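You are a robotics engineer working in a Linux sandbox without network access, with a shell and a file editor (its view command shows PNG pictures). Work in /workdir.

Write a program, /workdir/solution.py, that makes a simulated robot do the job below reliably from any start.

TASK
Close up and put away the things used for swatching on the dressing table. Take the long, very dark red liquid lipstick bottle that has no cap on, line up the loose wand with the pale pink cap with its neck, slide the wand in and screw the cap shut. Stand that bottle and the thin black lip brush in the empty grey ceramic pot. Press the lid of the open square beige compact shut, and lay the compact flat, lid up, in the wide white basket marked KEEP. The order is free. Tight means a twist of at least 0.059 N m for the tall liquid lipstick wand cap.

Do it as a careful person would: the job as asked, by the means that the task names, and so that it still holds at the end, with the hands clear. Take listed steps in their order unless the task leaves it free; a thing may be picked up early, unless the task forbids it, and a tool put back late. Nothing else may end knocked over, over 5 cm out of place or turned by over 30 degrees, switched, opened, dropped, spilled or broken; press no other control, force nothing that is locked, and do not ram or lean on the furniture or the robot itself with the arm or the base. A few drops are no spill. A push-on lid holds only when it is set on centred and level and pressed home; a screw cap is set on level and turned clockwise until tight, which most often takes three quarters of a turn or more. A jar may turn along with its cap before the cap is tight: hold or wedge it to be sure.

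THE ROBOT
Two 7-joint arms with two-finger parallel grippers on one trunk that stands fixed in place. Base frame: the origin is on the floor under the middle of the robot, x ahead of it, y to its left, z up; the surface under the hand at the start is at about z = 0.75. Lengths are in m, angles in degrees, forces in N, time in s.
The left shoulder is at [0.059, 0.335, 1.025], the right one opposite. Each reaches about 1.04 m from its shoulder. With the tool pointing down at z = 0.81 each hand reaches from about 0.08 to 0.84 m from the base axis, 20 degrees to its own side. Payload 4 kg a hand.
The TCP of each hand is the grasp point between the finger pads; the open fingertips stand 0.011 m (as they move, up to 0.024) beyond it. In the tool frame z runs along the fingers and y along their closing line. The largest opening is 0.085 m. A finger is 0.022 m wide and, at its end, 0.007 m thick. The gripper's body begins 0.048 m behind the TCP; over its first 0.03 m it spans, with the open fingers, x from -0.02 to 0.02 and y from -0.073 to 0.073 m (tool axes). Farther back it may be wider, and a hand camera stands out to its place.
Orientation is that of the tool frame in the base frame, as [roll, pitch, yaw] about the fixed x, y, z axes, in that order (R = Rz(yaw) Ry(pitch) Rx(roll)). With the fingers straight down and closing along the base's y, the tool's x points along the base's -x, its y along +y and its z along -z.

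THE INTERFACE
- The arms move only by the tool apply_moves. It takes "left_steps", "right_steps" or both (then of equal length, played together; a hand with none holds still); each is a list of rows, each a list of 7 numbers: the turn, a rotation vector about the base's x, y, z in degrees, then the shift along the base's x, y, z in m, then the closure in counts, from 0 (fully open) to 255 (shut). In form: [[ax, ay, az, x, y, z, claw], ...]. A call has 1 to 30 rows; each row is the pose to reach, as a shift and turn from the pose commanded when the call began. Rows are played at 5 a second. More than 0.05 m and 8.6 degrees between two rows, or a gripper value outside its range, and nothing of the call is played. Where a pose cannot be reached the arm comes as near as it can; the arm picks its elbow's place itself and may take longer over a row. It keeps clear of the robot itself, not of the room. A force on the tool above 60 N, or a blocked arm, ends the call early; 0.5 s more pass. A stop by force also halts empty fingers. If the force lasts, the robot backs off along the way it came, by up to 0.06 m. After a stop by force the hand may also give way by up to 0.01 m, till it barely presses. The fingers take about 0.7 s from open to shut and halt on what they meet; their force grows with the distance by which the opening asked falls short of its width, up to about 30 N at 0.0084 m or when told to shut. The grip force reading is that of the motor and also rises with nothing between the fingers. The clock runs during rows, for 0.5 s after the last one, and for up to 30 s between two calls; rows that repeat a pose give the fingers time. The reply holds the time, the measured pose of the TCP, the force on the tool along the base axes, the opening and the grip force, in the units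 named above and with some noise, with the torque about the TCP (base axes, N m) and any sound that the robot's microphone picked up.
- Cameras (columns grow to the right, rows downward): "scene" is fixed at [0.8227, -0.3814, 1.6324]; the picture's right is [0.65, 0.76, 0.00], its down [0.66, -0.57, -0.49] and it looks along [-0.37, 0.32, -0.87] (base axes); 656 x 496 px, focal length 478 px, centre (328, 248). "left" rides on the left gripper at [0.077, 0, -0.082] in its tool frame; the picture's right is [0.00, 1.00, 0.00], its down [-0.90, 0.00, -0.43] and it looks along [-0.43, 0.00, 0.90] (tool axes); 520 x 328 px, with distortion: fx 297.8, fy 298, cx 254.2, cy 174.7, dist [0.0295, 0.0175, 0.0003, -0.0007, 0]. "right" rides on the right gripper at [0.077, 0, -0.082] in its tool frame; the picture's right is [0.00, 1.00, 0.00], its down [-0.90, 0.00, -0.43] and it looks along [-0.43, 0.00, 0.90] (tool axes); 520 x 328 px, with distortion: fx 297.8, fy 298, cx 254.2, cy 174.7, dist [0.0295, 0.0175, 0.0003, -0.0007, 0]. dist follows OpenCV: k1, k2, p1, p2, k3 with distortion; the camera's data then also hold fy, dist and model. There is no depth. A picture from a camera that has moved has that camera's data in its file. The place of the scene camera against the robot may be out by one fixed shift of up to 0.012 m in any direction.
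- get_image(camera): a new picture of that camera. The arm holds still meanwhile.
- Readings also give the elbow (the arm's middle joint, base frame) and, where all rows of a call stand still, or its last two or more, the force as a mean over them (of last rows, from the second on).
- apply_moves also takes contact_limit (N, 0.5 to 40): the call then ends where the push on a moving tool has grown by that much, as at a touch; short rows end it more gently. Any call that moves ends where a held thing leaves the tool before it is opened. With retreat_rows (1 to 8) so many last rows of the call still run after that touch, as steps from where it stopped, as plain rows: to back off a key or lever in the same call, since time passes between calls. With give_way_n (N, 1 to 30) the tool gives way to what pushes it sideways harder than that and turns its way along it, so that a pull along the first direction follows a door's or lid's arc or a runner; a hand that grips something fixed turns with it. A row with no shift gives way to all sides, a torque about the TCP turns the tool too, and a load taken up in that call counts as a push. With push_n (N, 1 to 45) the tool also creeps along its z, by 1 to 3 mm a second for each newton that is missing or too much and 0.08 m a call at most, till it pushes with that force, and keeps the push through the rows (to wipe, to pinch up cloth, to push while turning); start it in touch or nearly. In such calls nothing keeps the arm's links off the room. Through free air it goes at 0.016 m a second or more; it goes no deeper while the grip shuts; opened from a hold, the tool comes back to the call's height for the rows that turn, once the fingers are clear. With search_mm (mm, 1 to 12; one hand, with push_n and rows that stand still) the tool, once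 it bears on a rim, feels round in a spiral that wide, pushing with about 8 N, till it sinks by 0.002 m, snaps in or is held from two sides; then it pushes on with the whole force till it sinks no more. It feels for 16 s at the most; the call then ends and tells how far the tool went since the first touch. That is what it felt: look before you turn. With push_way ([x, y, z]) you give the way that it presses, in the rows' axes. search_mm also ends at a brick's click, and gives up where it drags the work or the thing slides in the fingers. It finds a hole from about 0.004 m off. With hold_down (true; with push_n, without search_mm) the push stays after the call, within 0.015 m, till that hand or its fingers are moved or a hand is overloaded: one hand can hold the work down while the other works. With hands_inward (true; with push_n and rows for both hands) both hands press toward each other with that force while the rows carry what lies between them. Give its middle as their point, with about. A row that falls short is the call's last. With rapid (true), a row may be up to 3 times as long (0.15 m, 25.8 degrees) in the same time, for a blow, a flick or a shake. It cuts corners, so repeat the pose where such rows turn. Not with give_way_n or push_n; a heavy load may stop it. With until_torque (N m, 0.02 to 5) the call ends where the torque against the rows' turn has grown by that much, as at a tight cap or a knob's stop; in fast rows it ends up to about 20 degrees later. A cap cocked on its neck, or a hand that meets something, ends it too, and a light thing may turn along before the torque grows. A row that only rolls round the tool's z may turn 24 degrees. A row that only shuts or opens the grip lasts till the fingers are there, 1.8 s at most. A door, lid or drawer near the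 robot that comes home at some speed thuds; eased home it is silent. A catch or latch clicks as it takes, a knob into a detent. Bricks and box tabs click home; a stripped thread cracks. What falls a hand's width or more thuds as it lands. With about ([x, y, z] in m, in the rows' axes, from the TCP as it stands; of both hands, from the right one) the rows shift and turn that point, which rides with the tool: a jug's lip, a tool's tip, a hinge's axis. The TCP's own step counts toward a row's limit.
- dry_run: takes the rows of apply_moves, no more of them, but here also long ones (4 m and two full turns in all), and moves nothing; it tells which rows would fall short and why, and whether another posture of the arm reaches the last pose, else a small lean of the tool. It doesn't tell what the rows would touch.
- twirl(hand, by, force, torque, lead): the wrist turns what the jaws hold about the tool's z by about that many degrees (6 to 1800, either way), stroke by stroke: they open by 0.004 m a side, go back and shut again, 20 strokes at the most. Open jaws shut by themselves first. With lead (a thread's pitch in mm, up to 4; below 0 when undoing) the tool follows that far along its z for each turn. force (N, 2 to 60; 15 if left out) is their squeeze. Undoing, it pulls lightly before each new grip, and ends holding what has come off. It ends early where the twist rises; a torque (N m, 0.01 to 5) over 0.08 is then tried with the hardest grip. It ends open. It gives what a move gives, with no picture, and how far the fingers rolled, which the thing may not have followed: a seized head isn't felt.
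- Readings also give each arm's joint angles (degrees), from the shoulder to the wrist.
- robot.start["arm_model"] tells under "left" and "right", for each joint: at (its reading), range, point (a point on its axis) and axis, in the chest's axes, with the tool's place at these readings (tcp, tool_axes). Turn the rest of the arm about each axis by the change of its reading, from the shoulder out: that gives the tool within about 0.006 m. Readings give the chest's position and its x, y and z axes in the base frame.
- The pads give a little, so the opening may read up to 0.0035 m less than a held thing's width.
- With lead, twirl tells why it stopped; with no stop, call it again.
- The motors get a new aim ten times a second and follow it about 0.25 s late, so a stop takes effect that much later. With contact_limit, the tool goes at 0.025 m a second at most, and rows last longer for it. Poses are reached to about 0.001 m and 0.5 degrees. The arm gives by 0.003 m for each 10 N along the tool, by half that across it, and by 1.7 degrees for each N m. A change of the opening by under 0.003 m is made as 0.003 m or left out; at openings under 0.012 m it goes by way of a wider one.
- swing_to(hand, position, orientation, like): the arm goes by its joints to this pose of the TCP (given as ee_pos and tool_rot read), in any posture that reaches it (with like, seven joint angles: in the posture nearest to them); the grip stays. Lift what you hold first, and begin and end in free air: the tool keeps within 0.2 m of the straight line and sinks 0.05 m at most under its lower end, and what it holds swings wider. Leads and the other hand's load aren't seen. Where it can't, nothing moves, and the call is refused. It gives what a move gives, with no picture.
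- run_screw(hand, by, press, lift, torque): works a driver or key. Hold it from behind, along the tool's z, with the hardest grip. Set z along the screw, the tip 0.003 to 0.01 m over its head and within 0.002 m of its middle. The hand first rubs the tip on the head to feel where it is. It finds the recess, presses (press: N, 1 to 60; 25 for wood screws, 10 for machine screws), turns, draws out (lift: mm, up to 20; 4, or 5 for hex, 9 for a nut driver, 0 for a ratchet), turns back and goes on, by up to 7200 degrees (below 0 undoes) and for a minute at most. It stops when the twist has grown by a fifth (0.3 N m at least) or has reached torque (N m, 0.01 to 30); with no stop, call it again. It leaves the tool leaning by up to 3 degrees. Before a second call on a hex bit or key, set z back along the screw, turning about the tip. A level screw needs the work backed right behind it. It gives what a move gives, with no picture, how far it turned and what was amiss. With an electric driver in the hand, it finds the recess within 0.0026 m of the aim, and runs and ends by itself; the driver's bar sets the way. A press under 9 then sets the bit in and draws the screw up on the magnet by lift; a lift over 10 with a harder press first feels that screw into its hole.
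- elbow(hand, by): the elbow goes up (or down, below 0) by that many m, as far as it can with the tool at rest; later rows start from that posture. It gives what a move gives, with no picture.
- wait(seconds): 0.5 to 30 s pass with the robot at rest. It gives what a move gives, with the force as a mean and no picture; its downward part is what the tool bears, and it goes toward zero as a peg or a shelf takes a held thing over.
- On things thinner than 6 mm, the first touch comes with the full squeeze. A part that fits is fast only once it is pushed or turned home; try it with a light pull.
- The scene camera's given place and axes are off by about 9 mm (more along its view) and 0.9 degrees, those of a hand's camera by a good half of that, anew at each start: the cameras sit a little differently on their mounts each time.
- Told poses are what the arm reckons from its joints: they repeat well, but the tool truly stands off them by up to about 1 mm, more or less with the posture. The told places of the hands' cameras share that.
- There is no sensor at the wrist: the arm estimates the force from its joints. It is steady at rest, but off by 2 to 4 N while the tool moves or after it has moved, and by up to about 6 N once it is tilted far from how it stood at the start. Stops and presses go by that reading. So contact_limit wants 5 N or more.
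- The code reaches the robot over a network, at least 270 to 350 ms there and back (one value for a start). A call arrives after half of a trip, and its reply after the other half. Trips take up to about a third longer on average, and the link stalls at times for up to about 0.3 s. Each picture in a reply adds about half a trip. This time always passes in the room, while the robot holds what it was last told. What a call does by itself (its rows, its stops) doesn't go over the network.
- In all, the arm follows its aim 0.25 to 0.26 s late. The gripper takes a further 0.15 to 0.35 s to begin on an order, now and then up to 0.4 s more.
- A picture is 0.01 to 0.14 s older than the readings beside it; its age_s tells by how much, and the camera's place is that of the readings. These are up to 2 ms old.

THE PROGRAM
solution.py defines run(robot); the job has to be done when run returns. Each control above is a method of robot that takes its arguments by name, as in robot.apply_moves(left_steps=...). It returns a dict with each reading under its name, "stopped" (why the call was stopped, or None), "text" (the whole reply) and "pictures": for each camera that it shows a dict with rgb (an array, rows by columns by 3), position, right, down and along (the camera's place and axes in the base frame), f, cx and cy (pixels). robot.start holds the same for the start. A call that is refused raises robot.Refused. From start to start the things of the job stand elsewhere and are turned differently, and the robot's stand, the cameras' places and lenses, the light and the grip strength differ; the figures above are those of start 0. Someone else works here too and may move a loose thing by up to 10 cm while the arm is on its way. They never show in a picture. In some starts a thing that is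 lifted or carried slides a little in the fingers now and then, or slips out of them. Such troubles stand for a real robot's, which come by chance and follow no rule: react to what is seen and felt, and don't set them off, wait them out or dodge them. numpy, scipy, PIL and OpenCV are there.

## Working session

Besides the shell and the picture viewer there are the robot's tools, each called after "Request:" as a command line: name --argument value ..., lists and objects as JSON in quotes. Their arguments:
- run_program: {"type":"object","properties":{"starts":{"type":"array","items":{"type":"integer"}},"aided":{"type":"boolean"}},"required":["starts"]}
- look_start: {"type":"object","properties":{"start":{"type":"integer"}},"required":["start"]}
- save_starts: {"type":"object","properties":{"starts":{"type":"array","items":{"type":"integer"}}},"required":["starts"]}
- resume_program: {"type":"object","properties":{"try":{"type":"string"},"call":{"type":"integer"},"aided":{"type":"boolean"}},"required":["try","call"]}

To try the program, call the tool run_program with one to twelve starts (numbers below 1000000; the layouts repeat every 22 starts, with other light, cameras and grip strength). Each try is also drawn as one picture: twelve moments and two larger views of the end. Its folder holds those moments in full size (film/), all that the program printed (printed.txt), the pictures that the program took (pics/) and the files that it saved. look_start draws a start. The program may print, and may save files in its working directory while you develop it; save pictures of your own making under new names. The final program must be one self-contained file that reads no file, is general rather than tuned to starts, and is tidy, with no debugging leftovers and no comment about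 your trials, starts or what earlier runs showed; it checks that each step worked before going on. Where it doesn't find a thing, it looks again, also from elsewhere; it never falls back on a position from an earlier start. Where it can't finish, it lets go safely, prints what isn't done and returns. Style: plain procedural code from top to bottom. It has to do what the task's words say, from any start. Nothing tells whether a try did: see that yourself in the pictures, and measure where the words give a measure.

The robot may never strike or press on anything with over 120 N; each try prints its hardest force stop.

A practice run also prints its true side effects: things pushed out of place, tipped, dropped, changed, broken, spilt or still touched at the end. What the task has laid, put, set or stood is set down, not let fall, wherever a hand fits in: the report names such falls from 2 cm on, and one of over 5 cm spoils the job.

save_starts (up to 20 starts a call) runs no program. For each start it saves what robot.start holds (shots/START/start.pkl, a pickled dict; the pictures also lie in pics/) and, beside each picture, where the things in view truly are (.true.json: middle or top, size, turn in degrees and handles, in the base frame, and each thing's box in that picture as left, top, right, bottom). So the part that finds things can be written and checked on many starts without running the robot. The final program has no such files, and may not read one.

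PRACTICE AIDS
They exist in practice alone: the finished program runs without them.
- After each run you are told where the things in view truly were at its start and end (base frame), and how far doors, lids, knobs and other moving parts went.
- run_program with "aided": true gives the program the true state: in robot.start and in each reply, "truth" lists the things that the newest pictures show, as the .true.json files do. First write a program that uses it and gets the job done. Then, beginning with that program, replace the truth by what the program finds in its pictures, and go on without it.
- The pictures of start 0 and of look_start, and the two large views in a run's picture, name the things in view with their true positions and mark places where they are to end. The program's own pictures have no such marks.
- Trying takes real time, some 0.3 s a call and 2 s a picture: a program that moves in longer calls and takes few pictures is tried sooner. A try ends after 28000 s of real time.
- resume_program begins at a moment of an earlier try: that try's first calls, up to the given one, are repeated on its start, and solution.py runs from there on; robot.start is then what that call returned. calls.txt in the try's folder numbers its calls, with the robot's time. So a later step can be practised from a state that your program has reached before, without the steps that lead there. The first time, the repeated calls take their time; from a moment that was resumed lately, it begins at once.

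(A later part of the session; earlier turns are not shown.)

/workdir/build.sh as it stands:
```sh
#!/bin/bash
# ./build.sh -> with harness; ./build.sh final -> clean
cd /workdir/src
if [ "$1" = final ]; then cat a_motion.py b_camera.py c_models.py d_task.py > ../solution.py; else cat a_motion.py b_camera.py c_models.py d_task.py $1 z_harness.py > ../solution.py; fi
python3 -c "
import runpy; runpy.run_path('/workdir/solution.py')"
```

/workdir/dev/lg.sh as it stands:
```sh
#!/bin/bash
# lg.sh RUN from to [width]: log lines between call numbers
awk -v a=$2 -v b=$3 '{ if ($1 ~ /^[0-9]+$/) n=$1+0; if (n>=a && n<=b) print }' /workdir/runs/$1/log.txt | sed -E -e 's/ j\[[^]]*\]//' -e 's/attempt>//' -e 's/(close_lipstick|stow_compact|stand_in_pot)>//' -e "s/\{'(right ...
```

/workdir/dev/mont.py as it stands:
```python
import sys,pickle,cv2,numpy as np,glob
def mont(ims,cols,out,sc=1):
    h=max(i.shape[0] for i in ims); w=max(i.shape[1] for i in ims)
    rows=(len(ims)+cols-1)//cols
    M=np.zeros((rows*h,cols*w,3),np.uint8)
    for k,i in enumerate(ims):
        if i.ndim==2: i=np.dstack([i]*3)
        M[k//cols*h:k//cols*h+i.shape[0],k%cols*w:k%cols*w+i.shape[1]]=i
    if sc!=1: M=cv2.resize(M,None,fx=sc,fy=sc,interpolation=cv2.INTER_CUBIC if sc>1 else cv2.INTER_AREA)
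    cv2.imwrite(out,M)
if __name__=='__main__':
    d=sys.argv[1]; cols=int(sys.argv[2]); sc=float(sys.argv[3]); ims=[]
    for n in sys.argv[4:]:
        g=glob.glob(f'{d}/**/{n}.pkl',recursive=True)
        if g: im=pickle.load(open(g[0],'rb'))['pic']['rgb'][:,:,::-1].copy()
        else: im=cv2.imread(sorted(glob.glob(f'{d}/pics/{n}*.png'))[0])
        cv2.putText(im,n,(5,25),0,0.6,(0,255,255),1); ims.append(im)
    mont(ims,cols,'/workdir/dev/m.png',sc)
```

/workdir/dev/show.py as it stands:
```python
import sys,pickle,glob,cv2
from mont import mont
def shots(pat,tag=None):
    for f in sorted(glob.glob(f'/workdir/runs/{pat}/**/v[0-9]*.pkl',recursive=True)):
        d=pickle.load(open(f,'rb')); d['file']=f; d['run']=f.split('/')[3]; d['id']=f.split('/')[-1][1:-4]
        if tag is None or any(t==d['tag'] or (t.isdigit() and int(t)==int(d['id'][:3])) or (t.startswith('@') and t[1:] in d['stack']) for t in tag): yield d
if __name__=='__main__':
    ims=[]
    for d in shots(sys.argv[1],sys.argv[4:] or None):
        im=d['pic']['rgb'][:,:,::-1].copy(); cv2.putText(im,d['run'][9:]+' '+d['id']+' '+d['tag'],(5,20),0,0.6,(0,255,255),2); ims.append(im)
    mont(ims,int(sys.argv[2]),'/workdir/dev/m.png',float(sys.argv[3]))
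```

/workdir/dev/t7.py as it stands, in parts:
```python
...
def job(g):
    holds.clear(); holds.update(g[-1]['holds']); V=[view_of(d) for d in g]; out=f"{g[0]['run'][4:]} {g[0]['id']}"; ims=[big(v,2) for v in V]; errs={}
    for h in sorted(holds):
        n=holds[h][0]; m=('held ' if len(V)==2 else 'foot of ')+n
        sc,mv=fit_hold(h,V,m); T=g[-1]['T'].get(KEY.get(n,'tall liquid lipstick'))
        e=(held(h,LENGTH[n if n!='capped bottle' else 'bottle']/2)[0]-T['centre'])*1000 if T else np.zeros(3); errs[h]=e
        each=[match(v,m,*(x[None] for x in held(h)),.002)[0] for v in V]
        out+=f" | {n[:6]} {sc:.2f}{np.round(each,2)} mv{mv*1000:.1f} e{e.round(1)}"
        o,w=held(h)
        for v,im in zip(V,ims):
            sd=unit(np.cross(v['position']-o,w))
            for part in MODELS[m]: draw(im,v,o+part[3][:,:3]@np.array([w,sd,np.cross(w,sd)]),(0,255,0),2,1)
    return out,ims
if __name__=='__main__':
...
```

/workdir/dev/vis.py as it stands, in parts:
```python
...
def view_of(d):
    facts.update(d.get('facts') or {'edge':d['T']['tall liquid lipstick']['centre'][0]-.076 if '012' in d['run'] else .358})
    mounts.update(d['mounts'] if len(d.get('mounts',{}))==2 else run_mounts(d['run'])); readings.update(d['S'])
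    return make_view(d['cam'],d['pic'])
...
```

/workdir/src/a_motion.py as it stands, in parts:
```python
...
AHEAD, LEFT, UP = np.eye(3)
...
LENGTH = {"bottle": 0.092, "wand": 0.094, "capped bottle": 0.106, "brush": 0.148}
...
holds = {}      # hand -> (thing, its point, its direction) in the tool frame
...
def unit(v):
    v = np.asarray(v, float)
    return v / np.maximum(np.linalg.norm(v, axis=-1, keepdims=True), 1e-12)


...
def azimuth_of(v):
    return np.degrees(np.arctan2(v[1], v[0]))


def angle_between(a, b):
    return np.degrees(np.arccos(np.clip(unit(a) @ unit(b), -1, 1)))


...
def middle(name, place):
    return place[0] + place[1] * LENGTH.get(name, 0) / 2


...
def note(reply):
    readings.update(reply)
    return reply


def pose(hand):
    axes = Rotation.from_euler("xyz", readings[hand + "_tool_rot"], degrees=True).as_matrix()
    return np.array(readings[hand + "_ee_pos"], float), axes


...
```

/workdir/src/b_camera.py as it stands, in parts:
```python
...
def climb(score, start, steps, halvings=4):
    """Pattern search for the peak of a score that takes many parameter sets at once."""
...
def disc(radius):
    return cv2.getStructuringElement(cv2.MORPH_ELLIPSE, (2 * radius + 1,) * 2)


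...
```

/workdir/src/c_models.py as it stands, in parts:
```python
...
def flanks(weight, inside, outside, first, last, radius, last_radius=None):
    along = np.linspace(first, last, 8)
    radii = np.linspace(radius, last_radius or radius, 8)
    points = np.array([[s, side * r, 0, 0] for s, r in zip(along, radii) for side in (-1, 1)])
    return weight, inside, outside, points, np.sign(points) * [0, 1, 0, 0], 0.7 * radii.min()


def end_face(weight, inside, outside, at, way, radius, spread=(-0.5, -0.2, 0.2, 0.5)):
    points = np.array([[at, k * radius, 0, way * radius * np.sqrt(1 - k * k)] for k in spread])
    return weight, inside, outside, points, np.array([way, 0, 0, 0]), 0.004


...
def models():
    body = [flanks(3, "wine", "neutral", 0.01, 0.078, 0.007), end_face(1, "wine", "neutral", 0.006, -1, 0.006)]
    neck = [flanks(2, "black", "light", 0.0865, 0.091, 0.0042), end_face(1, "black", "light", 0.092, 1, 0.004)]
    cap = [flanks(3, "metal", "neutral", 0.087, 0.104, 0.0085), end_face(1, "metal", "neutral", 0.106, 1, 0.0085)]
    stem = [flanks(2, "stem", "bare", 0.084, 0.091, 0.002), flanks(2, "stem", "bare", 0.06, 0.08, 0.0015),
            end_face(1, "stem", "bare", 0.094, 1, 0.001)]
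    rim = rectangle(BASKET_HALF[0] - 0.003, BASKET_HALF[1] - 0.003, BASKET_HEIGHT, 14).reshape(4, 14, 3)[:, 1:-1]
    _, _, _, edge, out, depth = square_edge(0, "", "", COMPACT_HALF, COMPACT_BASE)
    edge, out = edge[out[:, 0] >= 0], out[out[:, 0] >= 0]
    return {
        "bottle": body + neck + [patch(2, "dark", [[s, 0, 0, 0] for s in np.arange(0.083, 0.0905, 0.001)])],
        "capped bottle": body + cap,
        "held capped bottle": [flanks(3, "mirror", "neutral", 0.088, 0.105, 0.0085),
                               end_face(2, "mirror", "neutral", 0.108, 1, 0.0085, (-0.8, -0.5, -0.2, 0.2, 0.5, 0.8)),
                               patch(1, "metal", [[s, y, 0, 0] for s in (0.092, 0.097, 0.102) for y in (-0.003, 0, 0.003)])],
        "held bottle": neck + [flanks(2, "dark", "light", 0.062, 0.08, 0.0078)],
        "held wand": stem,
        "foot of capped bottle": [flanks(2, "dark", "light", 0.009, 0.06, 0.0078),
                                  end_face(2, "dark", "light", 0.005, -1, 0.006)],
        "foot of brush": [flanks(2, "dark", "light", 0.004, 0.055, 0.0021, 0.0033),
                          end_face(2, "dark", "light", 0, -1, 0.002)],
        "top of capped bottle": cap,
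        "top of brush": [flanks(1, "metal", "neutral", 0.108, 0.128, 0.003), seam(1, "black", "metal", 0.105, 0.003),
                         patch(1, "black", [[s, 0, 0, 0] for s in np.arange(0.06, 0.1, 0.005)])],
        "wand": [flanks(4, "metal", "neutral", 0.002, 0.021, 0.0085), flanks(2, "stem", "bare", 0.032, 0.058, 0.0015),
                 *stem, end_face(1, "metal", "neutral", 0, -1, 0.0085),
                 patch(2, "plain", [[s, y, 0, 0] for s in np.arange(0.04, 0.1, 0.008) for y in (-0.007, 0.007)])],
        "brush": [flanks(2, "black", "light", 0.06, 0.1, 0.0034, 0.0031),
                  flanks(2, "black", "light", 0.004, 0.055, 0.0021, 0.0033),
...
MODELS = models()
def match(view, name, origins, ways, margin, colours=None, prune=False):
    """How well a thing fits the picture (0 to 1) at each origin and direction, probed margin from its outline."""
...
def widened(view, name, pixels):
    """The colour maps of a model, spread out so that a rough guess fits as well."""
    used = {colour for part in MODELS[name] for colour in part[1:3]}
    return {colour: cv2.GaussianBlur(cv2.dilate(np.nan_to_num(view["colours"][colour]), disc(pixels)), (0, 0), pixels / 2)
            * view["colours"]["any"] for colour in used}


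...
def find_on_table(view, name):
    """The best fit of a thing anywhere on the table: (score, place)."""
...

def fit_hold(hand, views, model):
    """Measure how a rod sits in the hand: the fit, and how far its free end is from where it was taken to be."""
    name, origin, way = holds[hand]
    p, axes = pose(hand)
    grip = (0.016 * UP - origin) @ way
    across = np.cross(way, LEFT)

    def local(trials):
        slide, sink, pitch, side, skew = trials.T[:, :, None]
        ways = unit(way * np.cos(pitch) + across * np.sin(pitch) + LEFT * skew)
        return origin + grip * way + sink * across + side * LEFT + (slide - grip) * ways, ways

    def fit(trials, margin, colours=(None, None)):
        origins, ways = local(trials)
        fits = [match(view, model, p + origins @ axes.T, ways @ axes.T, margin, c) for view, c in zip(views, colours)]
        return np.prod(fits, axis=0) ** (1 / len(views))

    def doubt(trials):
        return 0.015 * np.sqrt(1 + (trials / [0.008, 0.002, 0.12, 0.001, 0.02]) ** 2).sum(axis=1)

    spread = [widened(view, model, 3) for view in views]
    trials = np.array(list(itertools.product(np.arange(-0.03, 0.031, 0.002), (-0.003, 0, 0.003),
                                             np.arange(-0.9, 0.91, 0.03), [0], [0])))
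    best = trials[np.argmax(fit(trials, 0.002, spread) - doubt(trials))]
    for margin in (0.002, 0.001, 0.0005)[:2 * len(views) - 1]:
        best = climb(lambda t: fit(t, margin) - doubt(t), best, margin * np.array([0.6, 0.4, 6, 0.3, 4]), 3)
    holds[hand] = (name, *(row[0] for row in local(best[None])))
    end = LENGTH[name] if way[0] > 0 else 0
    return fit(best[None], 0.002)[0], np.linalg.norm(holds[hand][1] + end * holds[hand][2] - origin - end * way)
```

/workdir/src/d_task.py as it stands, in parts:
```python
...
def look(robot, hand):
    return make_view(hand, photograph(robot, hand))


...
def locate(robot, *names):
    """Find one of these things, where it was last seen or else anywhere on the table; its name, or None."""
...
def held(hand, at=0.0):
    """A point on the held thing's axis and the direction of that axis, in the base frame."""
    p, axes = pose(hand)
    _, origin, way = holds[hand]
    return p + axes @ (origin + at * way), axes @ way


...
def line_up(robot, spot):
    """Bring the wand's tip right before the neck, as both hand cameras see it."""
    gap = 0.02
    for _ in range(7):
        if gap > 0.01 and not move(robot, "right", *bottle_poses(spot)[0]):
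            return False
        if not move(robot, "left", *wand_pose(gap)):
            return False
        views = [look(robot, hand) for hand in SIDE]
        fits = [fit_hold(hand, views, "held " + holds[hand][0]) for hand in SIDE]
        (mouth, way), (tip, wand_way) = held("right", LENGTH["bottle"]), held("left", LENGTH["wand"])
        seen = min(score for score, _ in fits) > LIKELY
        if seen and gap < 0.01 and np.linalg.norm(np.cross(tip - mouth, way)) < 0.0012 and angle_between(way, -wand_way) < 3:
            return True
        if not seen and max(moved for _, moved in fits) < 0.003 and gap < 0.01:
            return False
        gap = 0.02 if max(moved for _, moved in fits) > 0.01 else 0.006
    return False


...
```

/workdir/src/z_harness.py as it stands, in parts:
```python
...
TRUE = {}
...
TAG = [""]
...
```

View /workdir/dev/m.png

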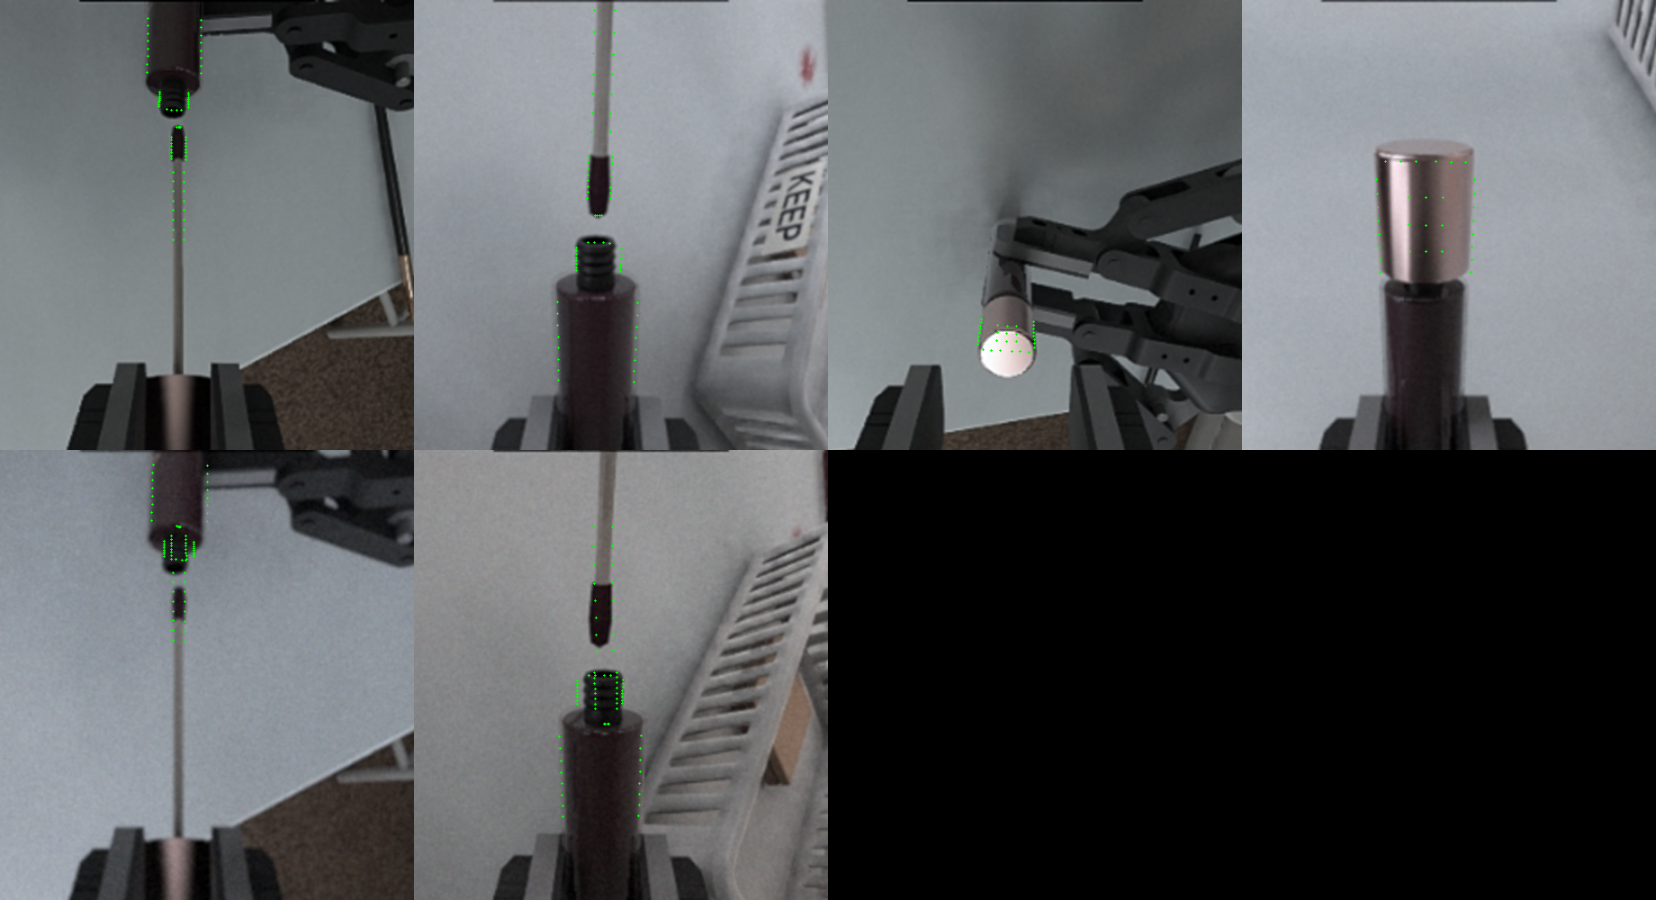

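```bash
cd /workdir && python3 - <<'E'
s=open('src/c_models.py').read()
s=s.replace("disc(pixels)), (0, 0), pixels / 2)","disc(pixels)), (0, 0), blur)")
s=s.replace('''    used = {colour for part''','''    blur = pixels / 2 or 1.3
    used = {colour for part''')
a=s.index('def fit_hold')
s=s[:a]+'''def fit_hold(hand, views, model):
    """Measure how a rod sits in the hand: the fit, and how far its free end is from where it was taken to be."""
    name, origin, way = holds[hand]
    p, axes = pose(hand)
    grip = (0.016 * UP - origin) @ way
    across = np.cross(way, LEFT)

    def local(trials, camera=0):
        slide, sink, pitch, side, skew, discord = trials.T[:, :, None]
        ways = unit(way * np.cos(pitch) + across * np.sin(pitch) + LEFT * skew)
        return origin + grip * way + sink * across + side * LEFT + (slide + camera * discord - grip) * ways, ways

    def fit(trials, margin, maps=(None, None)):
        fits = []
        for view, colours, camera in zip(views, maps, (1, -1) if len(views) == 2 else (0,)):
            origins, ways = local(trials, camera)
            fits.append(match(view, model, p + origins @ axes.T, ways @ axes.T, margin, colours))
        return np.prod(fits, axis=0) ** (1 / len(views))

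    def merit(trials, margin, maps):
        doubt = np.sqrt(1 + (trials / [0.008, 0.002, 0.12, 0.002, 0.03, 0.002]) ** 2).sum(axis=1)
        return fit(trials, margin, maps) - 0.015 * doubt

    rough, fine = ([widened(view, model, pixels) for view in views] for pixels in (4, 0))
    trials = np.array(list(itertools.product(np.arange(-0.03, 0.031, 0.003), (-0.003, 0, 0.003),
                                             np.arange(-0.9, 0.91, 0.03), (-0.002, 0, 0.002), [0], [0])))
    steps, peaks = np.array([0.001, 0.001, 0.015, 0.001, 0.015, 0.001]), []
    for best in (np.zeros(6), trials[np.argmax(merit(trials, 0.002, rough))]):
        best = climb(lambda t: merit(t, 0.002, rough), best, 2 * steps, 2)
        best = climb(lambda t: merit(t, 0.002, fine), best, steps, 2)
        peaks.append(climb(lambda t: merit(t, 0.001, fine), best, steps / 2, 3))
    best = peaks[np.argmax(merit(np.array(peaks), 0.001, fine))][None]
    holds[hand] = (name, *(row[0] for row in local(best)))
    end = LENGTH[name] if way[0] > 0 else 0
    return fit(best, 0.002)[0], np.linalg.norm(holds[hand][1] + end * holds[hand][2] - origin - end * way)
'''
open('src/c_models.py','w').write(s)
s=open('dev/t7.py').read()
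s=s.replace("    return out,ims","""    if len(holds)==2:
        (m,w),(t,ww)=held('right',.092),held('left',.094); out+=f" lat{np.linalg.norm(np.cross(t-m,w))*1000:.1f} gap{(t-m)@w*1000:.1f} ang{angle_between(w,-ww):.1f}"
    return out,ims""")
open('dev/t7.py','w').write(s)
E
cat > dev/t8.py <<'E'
# per-part scores: t8.py RUNGLOB name ids...
from vis import *
def parts(v,n,o,w,margin=.003):
    M=MODELS[n]; r=[]
    for p in M:
        MODELS[n]=[p]; r.append(match(v,n,o[None],w[None],margin)[0])
    MODELS[n]=M; return np.round(r,2)
if __name__=='__main__':
  for d in shots(sys.argv[1],sys.argv[3:]):
    v=view_of(d)
    for n in sys.argv[2].split(','):
        sc,pl=find_on_table(v,n)
        if pl is not None: print(d['run'],d['id'],n,round(sc,2),parts(v,n,*pl),middle(n,pl).round(3),round(azimuth_of(pl[1])))
E
cd dev; time python3 t7.py '013*' '' 'start0 119' 'start0 130' 'start3 099' 'start3 096'; python3 t8.py 013_start3 wand 151 164 166 196; python3 t8.py 013_start0 'capped bottle,bottle' 144 148 152 154
```

```text
start0 113l | wand 0.90[1.  0.8] mv3.2 e[-0.9  0.1 -0.3] | bottle 0.91[0.85 0.98] mv1.5 e[ 0.9 -0.6  0.9] lat1.5 gap21.0 ang2.1
start0 116l | wand 0.97[1.   0.95] mv1.1 e[-0.4  0.1  0.8] | bottle 0.98[0.98 0.98] mv0.8 e[ 0.6 -1.2  1.2] lat0.3 gap6.6 ang2.6
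start0 119l | wand 0.98[0.93 0.94] mv0.8 e[ 0.  -0.6  1.3] | bottle 0.97[0.97 0.98] mv0.7 e[ 0.5 -1.2  0.9] lat1.5 gap5.6 ang1.7
start0 130l | capped 0.94[0.87 0.81] mv2.1 e[-0.1 -1.5 -0.9]
start0 338r | brush 0.98[0.98] mv12.7 e[-1.4  0.5  9. ]
start3 096l | wand 0.89[0.98 0.65] mv4.0 e[0.3 0.3 2. ] | bottle 0.91[0.72 0.96] mv3.1 e[1.6 1.  1.6] lat0.2 gap19.6 ang2.0
start3 099l | wand 0.96[0.91 0.89] mv1.4 e[0.3 0.9 2.9] | bottle 0.97[0.86 0.97] mv1.8 e[1.3 0.3 2.3] lat1.6 gap6.1 ang2.9
start3 293r | brush 0.98[0.98] mv13.7 e[-1.   0.8 10.4]
013_start3 151l wand 0.99 [1.   0.99 1.   1.   1.   0.91 1.  ] [0.49  0.199 0.758] 30
013_start3 164l wand 0.98 [0.99 0.97 1.   0.92 1.   0.99 1.  ] [0.489 0.199 0.758] 30
013_start3 166l wand 0.9 [0.97 0.66 0.97 0.78 1.   0.99 1.  ] [0.49  0.199 0.758] 30
013_start3 196l wand 0.76 [0.98 0.51 0.88 0.5  0.56 0.82 1.  ] [0.489 0.198 0.758] 31
013_start0 144r capped bottle 0.79 [1.   1.   0.86 0.24] [ 0.488 -0.102  0.758] 89
013_start0 144r bottle 0.7 [1.   0.53 0.27 0.99 1.  ] [ 0.488 -0.112  0.758] 88
013_start0 148r capped bottle 0.77 [1.   1.   0.84 0.21] [ 0.488 -0.102  0.758] 89
013_start0 148r bottle 0.71 [0.98 0.53 0.31 1.   1.  ] [ 0.488 -0.112  0.758] 87
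013_start0 152r capped bottle 0.87 [1.   1.   0.87 0.49] [ 0.488 -0.102  0.758] 90
013_start0 152r bottle 0.71 [1.   0.18 0.68 0.63 0.9 ] [ 0.488 -0.109  0.758] -89
013_start0 154r capped bottle 0.87 [0.86 0.51 1.   1.  ] [ 0.488 -0.099  0.758] 89
013_start0 154r bottle 0.73 [0.81 0.51 0.51 0.85 1.  ] [ 0.488 -0.113  0.758] 90
real	0m4.954s
user	0m7.940s
sys	0m0.775s
```

View /workdir/dev/m.png

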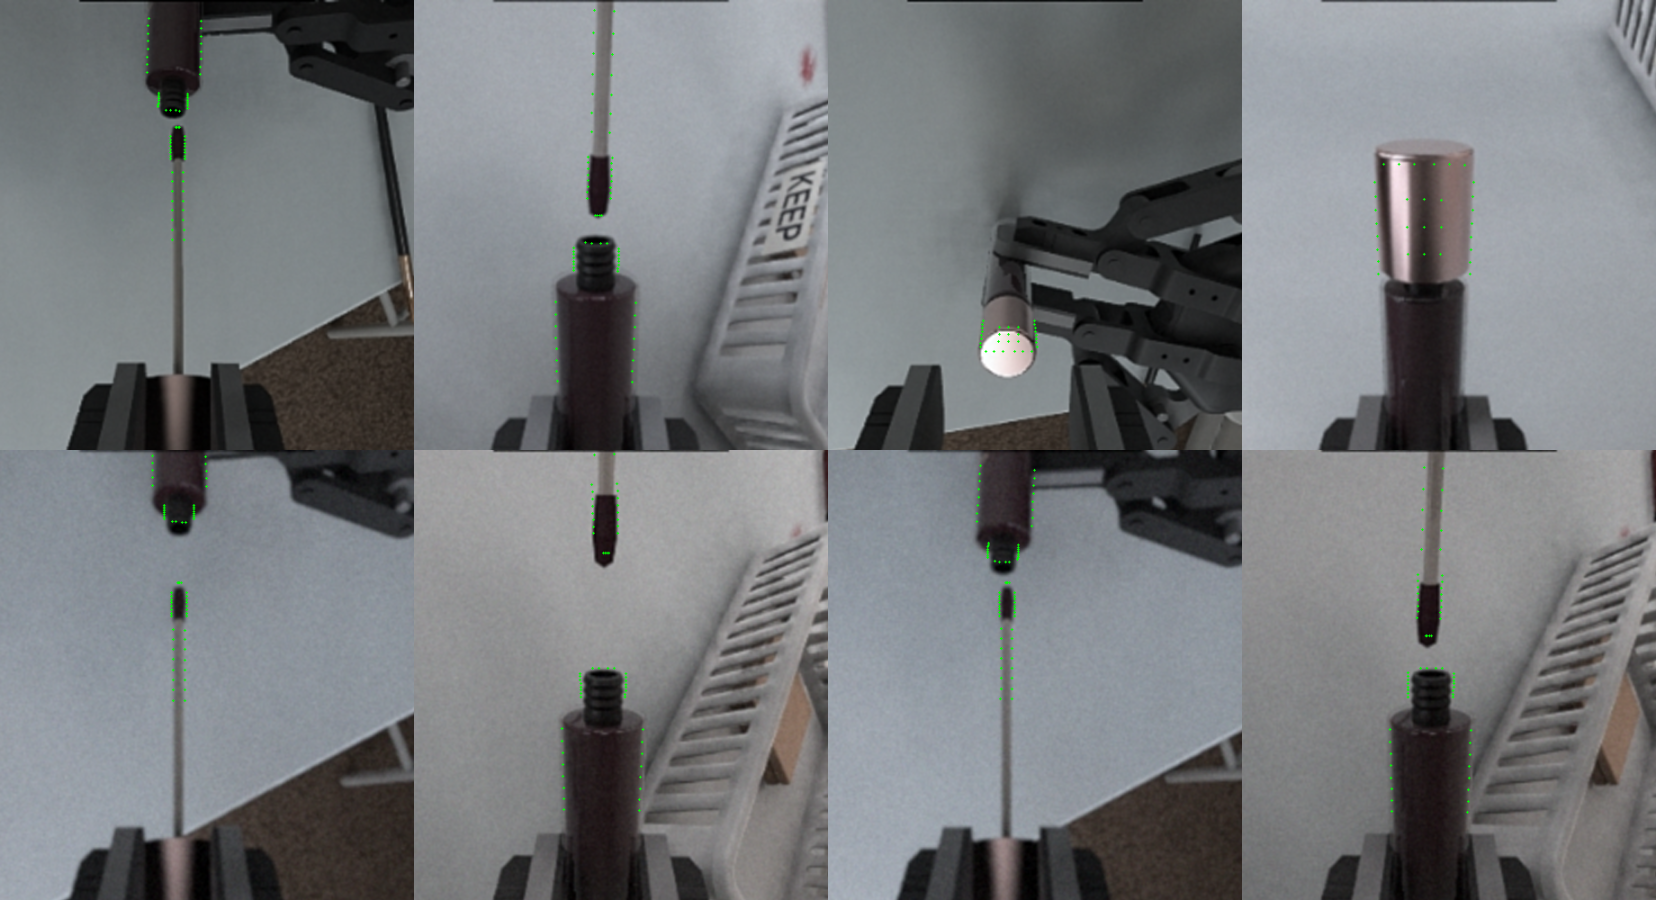

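```bash
cd /workdir && python3 - <<'E'
s=open('src/c_models.py').read()
s=s.replace('return fit(trials, margin, maps) - 0.015 * doubt','return fit(trials, margin, maps) - 0.06 * doubt / len(views) ** 2')
s=s.replace('cap = [flanks(3, "metal", "neutral", 0.087, 0.104, 0.0085), end_face(1, "metal", "neutral", 0.106, 1, 0.0085)]','cap = [flanks(3, "metal", "neutral", 0.088, 0.105, 0.0085), end_face(1, "metal", "neutral", 0.108, 1, 0.0085)]')
s=s.replace('''flanks(2, "dark", "light", 0.004, 0.055, 0.0021, 0.0033),
                          end_face(2, "dark", "light", 0, -1, 0.002)''','''flanks(2, "dark", "light", 0.006, 0.055, 0.0021, 0.0033),
                          end_face(2, "dark", "light", 0.003, -1, 0.002)''')
open('src/c_models.py','w').write(s)
s=open('src/d_task.py').read()
s=s.replace('< 0.0012 and angle_between(way, -wand_way) < 3','< 0.002 and angle_between(way, -wand_way) < 4')
open('src/d_task.py','w').write(s)
E
cat > src/e_wait.py <<'E'

_survey = survey
def survey(robot):
    _survey(robot)
    if abs(TRUE["tall liquid lipstick"]["centre"][1] - 0.05) < 0.01:
        locate(robot, "wand")
        TAG[0] = "wait"
        for _ in range(9):
            note(robot.wait(seconds=30)); look(robot, "left")
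        TAG[0] = ""
E
./build.sh e_wait.py; cd dev; python3 t7.py '013*' stand_in; python3 t8.py 013_start0 'capped bottle' 144 148 152 154
```

```text
start0 338r | brush 0.96[0.96] mv1.0 e[-0.3 -0.1 -0.3]
start3 293r | brush 0.97[0.97] mv4.0 e[-0.2  0.8  3. ]
013_start0 144r capped bottle 0.99 [1.   1.   0.97 1.  ] [ 0.488 -0.101  0.758] 89
013_start0 148r capped bottle 0.98 [1.   1.   0.95 1.  ] [ 0.488 -0.101  0.758] 89
013_start0 152r capped bottle 0.98 [1.   1.   0.95 1.  ] [ 0.488 -0.101  0.758] 90
013_start0 154r capped bottle 0.87 [0.86 0.51 1.   1.  ] [ 0.488 -0.1    0.758] 89
```

Request:
run_program --starts '[0,3]' --aided true

```text
start 0: the program ran to its end; ended at 444 s after 197 calls; force stops 0; side effects: none; picture: runs/014_start0/film.png
truly, at the start (base frame, m): lip brush middle [0.403, -0.23, 0.753], turned -90.0 degrees; brush pot top [0.732, -0.295, 0.754], turned 94.0 degrees; tall liquid lipstick middle [0.434, 0.1, 0.758], turned -90.0 degrees; blush compact lid middle [0.584, 0.017, 0.793], turned to 80.0 degrees (shut 0.0, open 135.0); blush compact middle [0.553, 0.01, 0.754], turned -78.0 degrees; keep basket top [0.698, 0.1, 0.752], turned -90.0 degrees; tall liquid lipstick wand cap middle [0.485, 0.24, 0.758], turned -90.0 degrees; brush pot middle [0.732, -0.295, 0.792], turned 94.0 degrees; cooler door middle [0.787, -0.365, 0.88], turned to 0.0 degrees (shut 0.0, open 115.0); round liquid lipstick middle [0.645, 0.399, 0.758], turned -139.0 degrees; round liquid lipstick wand cap middle [0.66, 0.382, 0.758], turned -139.0 degrees; keep basket middle [0.698, 0.1, 0.778], turned -90.0 degrees; lipstick carton flap middle [0.659, 0.498, 0.832], turned to -0.0 degrees (shut 0.0, open 170.0); lipstick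 carton flap middle [0.685, 0.5, 0.832], turned to -0.0 degrees (shut 0.0, open 170.0); lipstick carton middle [0.659, 0.498, 0.792], turned -86.0 degrees; clear-topped lipstick cap middle [0.649, 0.52, 0.803], turned -86.0 degrees
truly, at the end (base frame, m): lip brush middle [0.708, -0.295, 0.82], turned 48.0 degrees; brush pot top [0.726, -0.299, 0.754], turned 95.0 degrees; tall liquid lipstick middle [0.714, -0.305, 0.8], turned 57.0 degrees; blush compact lid middle [0.679, 0.141, 0.764], turned to -0.0 degrees (shut 0.0, open 135.0); blush compact middle [0.679, 0.141, 0.757], turned -90.0 degrees; keep basket top [0.698, 0.1, 0.752], turned -90.0 degrees; lipstick carton flap middle [0.659, 0.498, 0.832], turned to -0.0 degrees (shut 0.0, open 170.0); round liquid lipstick middle [0.645, 0.399, 0.758], turned -139.0 degrees; lipstick carton flap middle [0.685, 0.5, 0.832], turned to -0.0 degrees (shut 0.0, open 170.0); lipstick carton middle [0.659, 0.498, 0.792], turned -86.0 degrees; clear-topped lipstick cap middle [0.649, 0.539, 0.803], turned -86.0 degrees; tall liquid lipstick wand cap middle [0.714, -0.305, 0.813], turned -48.0 degrees; clear-topped lipstick cap middle [0.646, 0.561, 0.803], turned -86.0 degrees; round liquid lipstick wand cap middle [0.66, 0.382, 0.758], turned -139.0 degrees; clear-topped lipstick cap middle [0.67, 0.541, 0.803], turned -90.0 degrees; lipstick carton middle [0.685, 0.5, 0.792], turned -86.0 degrees
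truly, parts that move: blush compact lid turns from 0 (shut) to 135 (open) degrees: 80 at the start, -0 to 80 on the way, -0 at the end; cooler door turns from 0 (shut) to 115 (open) degrees: 0 at the start, 0 to 0 on the way, 0 at the end; lipstick carton flap turns from 0 (shut) to 170 (open) degrees: -0 at the start, -0 to -0 on the way, -0 at the end; lipstick carton flap turns from 0 (shut) to 170 (open) degrees: -0 at the start, -0 to -0 on the way, -0 at the end; lipstick twist barrel turns from 0 (shut) to 360 (open) degrees: -0 at the start, -0 to -0 on the way, -0 at the end; lipstick twist barrel turns from 0 (shut) to 360 (open) degrees: -0 at the start, -0 to -0 on the way, -0 at the end; parcel scale tare button slides from 0 (shut) to 2 (open) mm: -0 at the start, -0 to -0 on the way, -0 at the end; lipstick carton flap turns from 0 (shut) to 170 (open) degrees: -0 at the start, -0 to -0 on the way, -0 at the end
Done.

start 3: the program ran to its end; ended at 1032 s after 357 calls; force stops 0; side effects: none; picture: runs/014_start3/film.png
truly, at the start (base frame, m): lip brush middle [0.403, -0.28, 0.753], turned -90.0 degrees; brush pot top [0.618, -0.145, 0.754], turned 164.0 degrees; tall liquid lipstick middle [0.434, 0.05, 0.758], turned -90.0 degrees; blush compact lid middle [0.452, -0.03, 0.793], turned to 80.0 degrees (shut 0.0, open 135.0); blush compact middle [0.441, -0.059, 0.754], turned -20.0 degrees; keep basket top [0.658, 0.045, 0.752], turned 85.0 degrees; brush pot middle [0.618, -0.145, 0.792], turned 164.0 degrees; tall liquid lipstick wand cap middle [0.485, 0.19, 0.758], turned -90.0 degrees; cooler door middle [0.787, -0.415, 0.88], turned to 0.0 degrees (shut 0.0, open 115.0); keep basket middle [0.658,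 0.045, 0.778], turned 85.0 degrees; right unit top drawer middle [0.605, -0.34, 0.612], slid to 0.0 (shut 0.0, open 0.4); round liquid lipstick middle [0.645, 0.349, 0.758], turned -139.0 degrees; round liquid lipstick wand cap middle [0.66, 0.332, 0.758], turned -139.0 degrees; parcel scale tare button middle [0.829, -0.13, 0.769], slid to -0.0 (shut 0.0, open 0.002); lipstick carton flap middle [0.659, 0.448, 0.832], turned to -0.0 degrees (shut 0.0, open 170.0)
truly, at the end (base frame, m): lip brush middle [0.599, -0.131, 0.826], turned 60.0 degrees; tall liquid lipstick middle [0.605, -0.15, 0.8], turned 67.0 degrees; blush compact lid middle [0.642, 0.087, 0.764], turned to -0.0 degrees (shut 0.0, open 135.0); blush compact middle [0.642, 0.087, 0.757], turned -4.0 degrees; keep basket top [0.659, 0.045, 0.752], turned 85.0 degrees; lipstick carton flap middle [0.659, 0.448, 0.832], turned to -0.0 degrees (shut 0.0, open 170.0); lipstick bullet middle [0.649, 0.47, 0.808], slid to -0.0 (shut 0.0, open 0.016); clear-topped lipstick cap middle [0.649, 0.47, 0.803], turned -86.0 degrees; lipstick twist barrel middle [0.649, 0.47, 0.8], turned to -0.0 degrees (shut 0.0, open 360.0); lipstick bullet middle [0.649, 0.489, 0.808], slid to -0.0 (shut 0.0, open 0.016); clear-topped lipstick cap middle [0.649, 0.489, 0.803], turned -86.0 degrees; lipstick carton flap middle [0.685, 0.45, 0.832], turned to -0.0 degrees (shut 0.0, open 170.0); lipstick twist barrel middle [0.649, 0.489, 0.8], turned to -0.0 degrees (shut 0.0, open 360.0); lipstick bullet middle [0.646, 0.511, 0.808], slid to -0.0 (shut 0.0, open 0.016); lipstick carton middle [0.659, 0.448, 0.792], turned -86.0 degrees; clear-topped lipstick cap middle [0.646, 0.511, 0.803], turned -86.0 degrees
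truly, parts that move: blush compact lid turns from 0 (shut) to 135 (open) degrees: 80 at the start, -0 to 80 on the way, -0 at the end; cooler door turns from 0 (shut) to 115 (open) degrees: 0 at the start, 0 to 0 on the way, 0 at the end; right unit top drawer slides from 0 (shut) to 400 (open) mm: 0 at the start, 0 to 0 on the way, 0 at the end; parcel scale tare button slides from 0 (shut) to 2 (open) mm: -0 at the start, -0 to -0 on the way, -0 at the end; lipstick carton flap turns from 0 (shut) to 170 (open) degrees: -0 at the start, -0 to -0 on the way, -0 at the end; lipstick carton flap turns from 0 (shut) to 170 (open) degrees: -0 at the start, -0 to -0 on the way, -0 at the end; lipstick twist barrel turns from 0 (shut) to 360 (open) degrees: -0 at the start, -0 to -0 on the way, -0 at the end; lipstick carton flap turns from 0 (shut) to 170 (open) degrees: -0 at the start, -0 to -0 on the way, -0 at the end
Not done: the lip brush is not in the pot.
```

```bash
cd /workdir/dev && ./lg.sh 014_start0 100 999 200 | grep -vE "^ = (feel|lay|still|take|best|free|fit_near \(.,(wand|bot|cap|bru))|take>|take p|LOC|lay_aside"; python3 show.py 014_start3 5 .6 wait; grep wait ../runs/014_start3/calls.txt | tr '\n' ';'
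```

```text
100 PIC right insert_wand>line_up 
 = fit_hold (left,(.,.),held wand) -> (.9745,.0004) ([-.0141,.0005,.0114],[.7615,.0,.6482]) err[-.5,.0,1.1]
 = fit_hold (right,(.,.),held bottle) -> (.9677,.0003) ([-.0443,-.0003,.0148],[.9999,.0037,.0131]) err[.1,-1.2,.8]
 = line_up (.,[.478,-.08,.75]) -> True 
101 t199 l insert_wand p[.4243,-.0366,.8612] F[.1,.0,.2] w.0168/29.7 bot((.516,-.101,.804),-145.0,70) wand((.451,-.063,.831),-114.0,70)
102 t202 l insert_wand>feel p[.4687,-.0625,.8423] F[1.1,.9,.9] w.0168/29.5 wand((.496,-.089,.812),-114.0,70)
103 t205 l insert_wand>feel p[.4777,-.0694,.839] F[1.3,1.3,.4] w.0168/29.8 STOP:F8 bot((.518,-.103,.803),-145.0,70) wand((.505,-.096,.809),-113.0,70)
104 t206 l insert_wand>set_fingers p[.4777,-.0693,.839] F[1.4,1.0,.3] w.0318/.1 
105 t208 l insert_wand p[.4662,-.0268,.9062] F[.4,.5,1.5] w.0318/.0 
 = insert_wand (.,[.478,-.08,.75]) -> True 
106 t210 l screw_cap>rise p[.4674,-.0263,.9505] F[.7,-.9,-.1] w.0318/.0 
107 t212 r screw_cap p[.4785,-.1055,.8127] F[3.5,.3,-1.8] w.0168/29.7 bot((.48,-.089,.807),176.0,24) wand((.481,-.083,.822),-111.0,24)
108 t214 r screw_cap p[.4784,-.1048,.8024] F[2.5,1.1,.4] w.0168/29.8 bot((.48,-.089,.797),176.0,24) wand((.481,-.082,.812),-112.0,24)
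109 t216 l screw_cap p[.4834,-.0437,.8968] F[.6,1.0,1.6] w.0318/.0 
110 PIC left screw_cap 
111 PIC right screw_cap 
 = fit_hold (right,(.,.),held capped bottle) -> (.9336,.0014) ([-.0455,-.0005,.015],[1.0,.0019,.0038]) err[-.7,-1.8,-.4]
112 t221 l screw_cap p[.4814,-.0639,.8554] F[.2,.8,1.3] w.0318/.0 
113 t222 l screw_cap>twist_cap p[.4818,-.0638,.8559] F[.3,.9,.9] w.0318/.1 
114 t231 twirl l screw_cap>twist_cap p[.4828,-.0626,.8556] F[1.1,.7,1.0] w.0255/.0 {'right_mean force': [2.53, -.04, -1.06], 'fingers rolled': 120.0, 'strokes': 2} wand((.481,-.083,.811),133.0,24)
 = twist_cap (.,120,.0750) -> (False,120.0000) 
115 t235 l screw_cap>twist_cap p[.4827,-.0642,.8561] F[-.7,-.3,.4] w.0315/.1 wand((.481,-.082,.811),133.0,24)
116 t244 twirl l screw_cap>twist_cap p[.4821,-.0627,.8544] F[1.0,1.3,.6] w.0259/.2 {'right_mean force': [2.14, .72, -.72], 'fingers rolled': 120.0, 'strokes': 2} wand((.481,-.083,.811),9.0,24)
 = twist_cap (.,120,.0750) -> (False,120.0000) 
117 t248 l screw_cap>twist_cap p[.4819,-.064,.8556] F[.2,.9,-.7] w.0318/.0 
118 t256 twirl l screw_cap>twist_cap p[.4823,-.0625,.8543] F[.4,.2,.6] w.0255/.1 {'right_mean force': [2.54, .73, -.3], 'fingers rolled': 120.0, 'strokes': 2} wand((.481,-.083,.81),-111.0,24)
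 = twist_cap (.,120,.0750) -> (False,120.0000) 
119 t260 l screw_cap>twist_cap p[.4817,-.0634,.8561] F[1.1,-.6,1.9] w.0315/.2 
120 t269 twirl l screw_cap>twist_cap p[.4824,-.0621,.8549] F[-.2,1.0,1.0] w.0255/.1 {'right_mean force': [1.7, .73, .34], 'fingers rolled': 120.0, 'strokes': 2} wand((.481,-.083,.809),133.0,24)
 = twist_cap (.,120,.0750) -> (False,120.0000) 
121 t273 l screw_cap>twist_cap p[.4817,-.0638,.8558] F[.2,-.1,1.4] w.0315/.0 wand((.48,-.083,.81),133.0,24)
122 t287 twirl l screw_cap>twist_cap p[.483,-.0631,.8557] F[.9,.5,.3] w.0255/.1 STOP:the twist at the wrist rose to the torque asked for {'right_mean force': [1.69, .68, .68], 'fingers rolled': 42.0, 
 = twist_cap (.,120,.0750) -> (True,42.0000) 
123 t288 l screw_cap>twist_cap p[.4815,-.0635,.8557] F[.1,.7,1.2] w.0315/.1 
124 t300 twirl l screw_cap>twist_cap p[.481,-.0632,.8559] F[-.6,-.7,.6] w.0255/.1 STOP:the twist at the wrist rose to the torque asked for {'right_mean force': [2.42, 1.06, -.3], 'fingers rolled': 2.0
 = twist_cap (.,60,.1200) -> (True,2.0000) 
125 t302 l screw_cap p[.4825,-.0644,.8556] F[.5,.8,1.3] w.0315/.1 
126 t304 l screw_cap p[.4833,-.0428,.9014] F[.3,.0,.8] w.0315/.1 
 = screw_cap (.,[.478,-.08,.75]) -> True 
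127 t308 l make_room>park>travel p[.4197,.3795,.9998] F[-1.2,1.0,1.0] w.0315/.0 
 = close_lipstick (.) -> True 
129 t314 r free_hands>release>set_fingers p[.4937,-.1034,.7921] F[-.4,.8,-.8] w.028/.1 
130 t316 r free_hands>rise p[.4936,-.104,.8806] F[-.8,.0,-1.1] w.028/.0 
143 t341 r travel>rise p[.465,-.0664,.8137] F[-2.5,.1,-2.3] w.0168/29.8 bot((.504,-.106,.795),-135.0,90) wand((.495,-.096,.795),46.0,90)
144 t346 r travel p[.6275,-.2191,.9295] F[-1.8,.3,-.6] w.0168/29.7 bot((.654,-.215,.877),38.0,26) wand((.65,-.219,.889),-63.0,26)
145 t348 r travel p[.6633,-.2536,.9553] F[-1.9,.0,-.8] w.0168/30.2 bot((.68,-.262,.899),65.0,1) wand((.68,-.262,.913),-40.0,1)
146 PIC right look>photograph bot((.68,-.263,.899),65.0,1) wand((.68,-.263,.912),-40.0,1)
 = fit_hold (right,(.),foot of capped bottle) -> (.9633,.0058) ([.0685,-.0001,.0878],[-.7352,-.0056,-.6779]) err[1.5,-1.2,-6.6]
 = fit_near (.,pot,([.7313,-.2937,.75],[.9999,-.0112,.0])) -> (.6954,([.7318,-.2945,.75],[.9998,.02,.0]))
147 t350 r stand_in_pot p[.708,-.2936,.9599] F[-2.4,-.7,-1.0] w.0168/30.2 bot((.722,-.301,.903),65.0,3) wand((.722,-.302,.916),-40.0,3)
148 t355 r feel p[.7079,-.293,.8728] F[-2.3,-.8,.8] w.0168/30.2 bot((.722,-.301,.816),65.0,2) wand((.723,-.301,.83),-40.0,2)
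149 t357 r feel p[.7085,-.2936,.8568] F[-1.3,-.8,1.9] w.0168/30.0 bot((.723,-.301,.8),65.0,3) wand((.723,-.301,.813),-40.0,3)
150 t359 r release>set_fingers p[.7082,-.2935,.8556] F[-.7,-.3,2.0] w.0276/.0 bot((.716,-.302,.801),59.0,2) wand((.716,-.303,.814),-46.0,2) pot((.728,-.297,.794),97.0,2)
151 t361 r stand_in_pot p[.6631,-.2679,.9034] F[-1.4,-.5,-.5] w.028/.0 bot((.714,-.304,.8),57.0,0) wand((.714,-.304,.813),-48.0,0) pot((.726,-.299,.792),95.0,0)
152 t363 r rise p[.6634,-.268,.9597] F[-1.2,-.3,-.9] w.028/.1 
153 t368 r look_down>travel p[.6396,-.293,1.0019] F[.1,.9,-2.1] w.0851/.0 
154 t369 r look_down>travel p[.6377,-.2937,1.0031] F[.0,.1,-1.2] w.0851/.1 
155 PIC right look_down 
 = find_in_pot (.,capped bottle) -> .8675 
 = stand_in_pot (.,capped bottle) -> True 
184 t414 r travel>rise p[.4315,-.1807,.8133] F[-.5,.5,-2.1] w.0063/29.5 brush((.463,-.199,.79),-121.0,90)
185 t419 r travel p[.6344,-.2498,.9503] F[-2.1,.5,-.8] w.0063/29.5 brush((.657,-.258,.914),57.0,12)
186 t421 r travel p[.6523,-.256,.9621] F[-3.3,.0,-1.1] w.0063/29.8 brush((.673,-.268,.926),67.0,2)
187 PIC right look>photograph 
 = fit_hold (right,(.),foot of brush) -> (.8839,.0046) ([.0684,.0002,.0858],[-.7743,-.0056,-.6328]) err[-1.2,.4,2.5]
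 = fit_near (.,pot,([.7243,-.2972,.75],[.9803,-.1974,.0])) -> (.7606,([.7253,-.2995,.75],[.9825,-.1864,.0]))
188 t423 r stand_in_pot p[.6968,-.2697,.9571] F[-3.5,.5,-.4] w.0063/29.7 brush((.718,-.282,.921),67.0,3)
189 t427 r feel p[.6959,-.2688,.8707] F[-2.0,.2,.6] w.0063/29.4 brush((.717,-.281,.835),67.0,3)
190 t430 r feel p[.6969,-.2693,.8639] F[-2.0,-.6,-.4] w.0063/29.5 STOP:F7 brush((.718,-.281,.828),67.0,3)
191 t431 r release>set_fingers p[.6969,-.2691,.8638] F[-2.3,-.5,-.5] w.0178/.0 brush((.709,-.281,.827),67.0,9)
192 t434 r stand_in_pot p[.6492,-.2415,.9071] F[-.2,-.9,-.8] w.0178/.0 bot((.714,-.305,.8),57.0,0) wand((.714,-.305,.813),-48.0,0) brush((.708,-.295,.82),48.0,29)
193 t435 r rise p[.6494,-.2421,.9607] F[-2.1,.0,-.2] w.0178/.0 
194 t440 r look_down>travel p[.6384,-.2947,1.0005] F[.4,.8,-.7] w.0851/.2 
195 t441 r look_down>travel p[.6383,-.2972,1.0029] F[-.9,1.2,-.5] w.0851/.0 
196 PIC right look_down 
 = find_in_pot (.,brush) -> .9094 
 = stand_in_pot (.,brush) -> True 
197 t444 r park>travel p[.4187,-.3796,.9999] F[.1,.4,-.7] w.0851/.1 
END cpu 18.6
15 76.0 s wait;17 107.5 s wait;19 139.1 s wait;21 170.6 s wait;23 202.2 s wait;25 233.6 s wait;27 265.1 s wait;29 296.6 s wait;31 328.1 s wait;
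```

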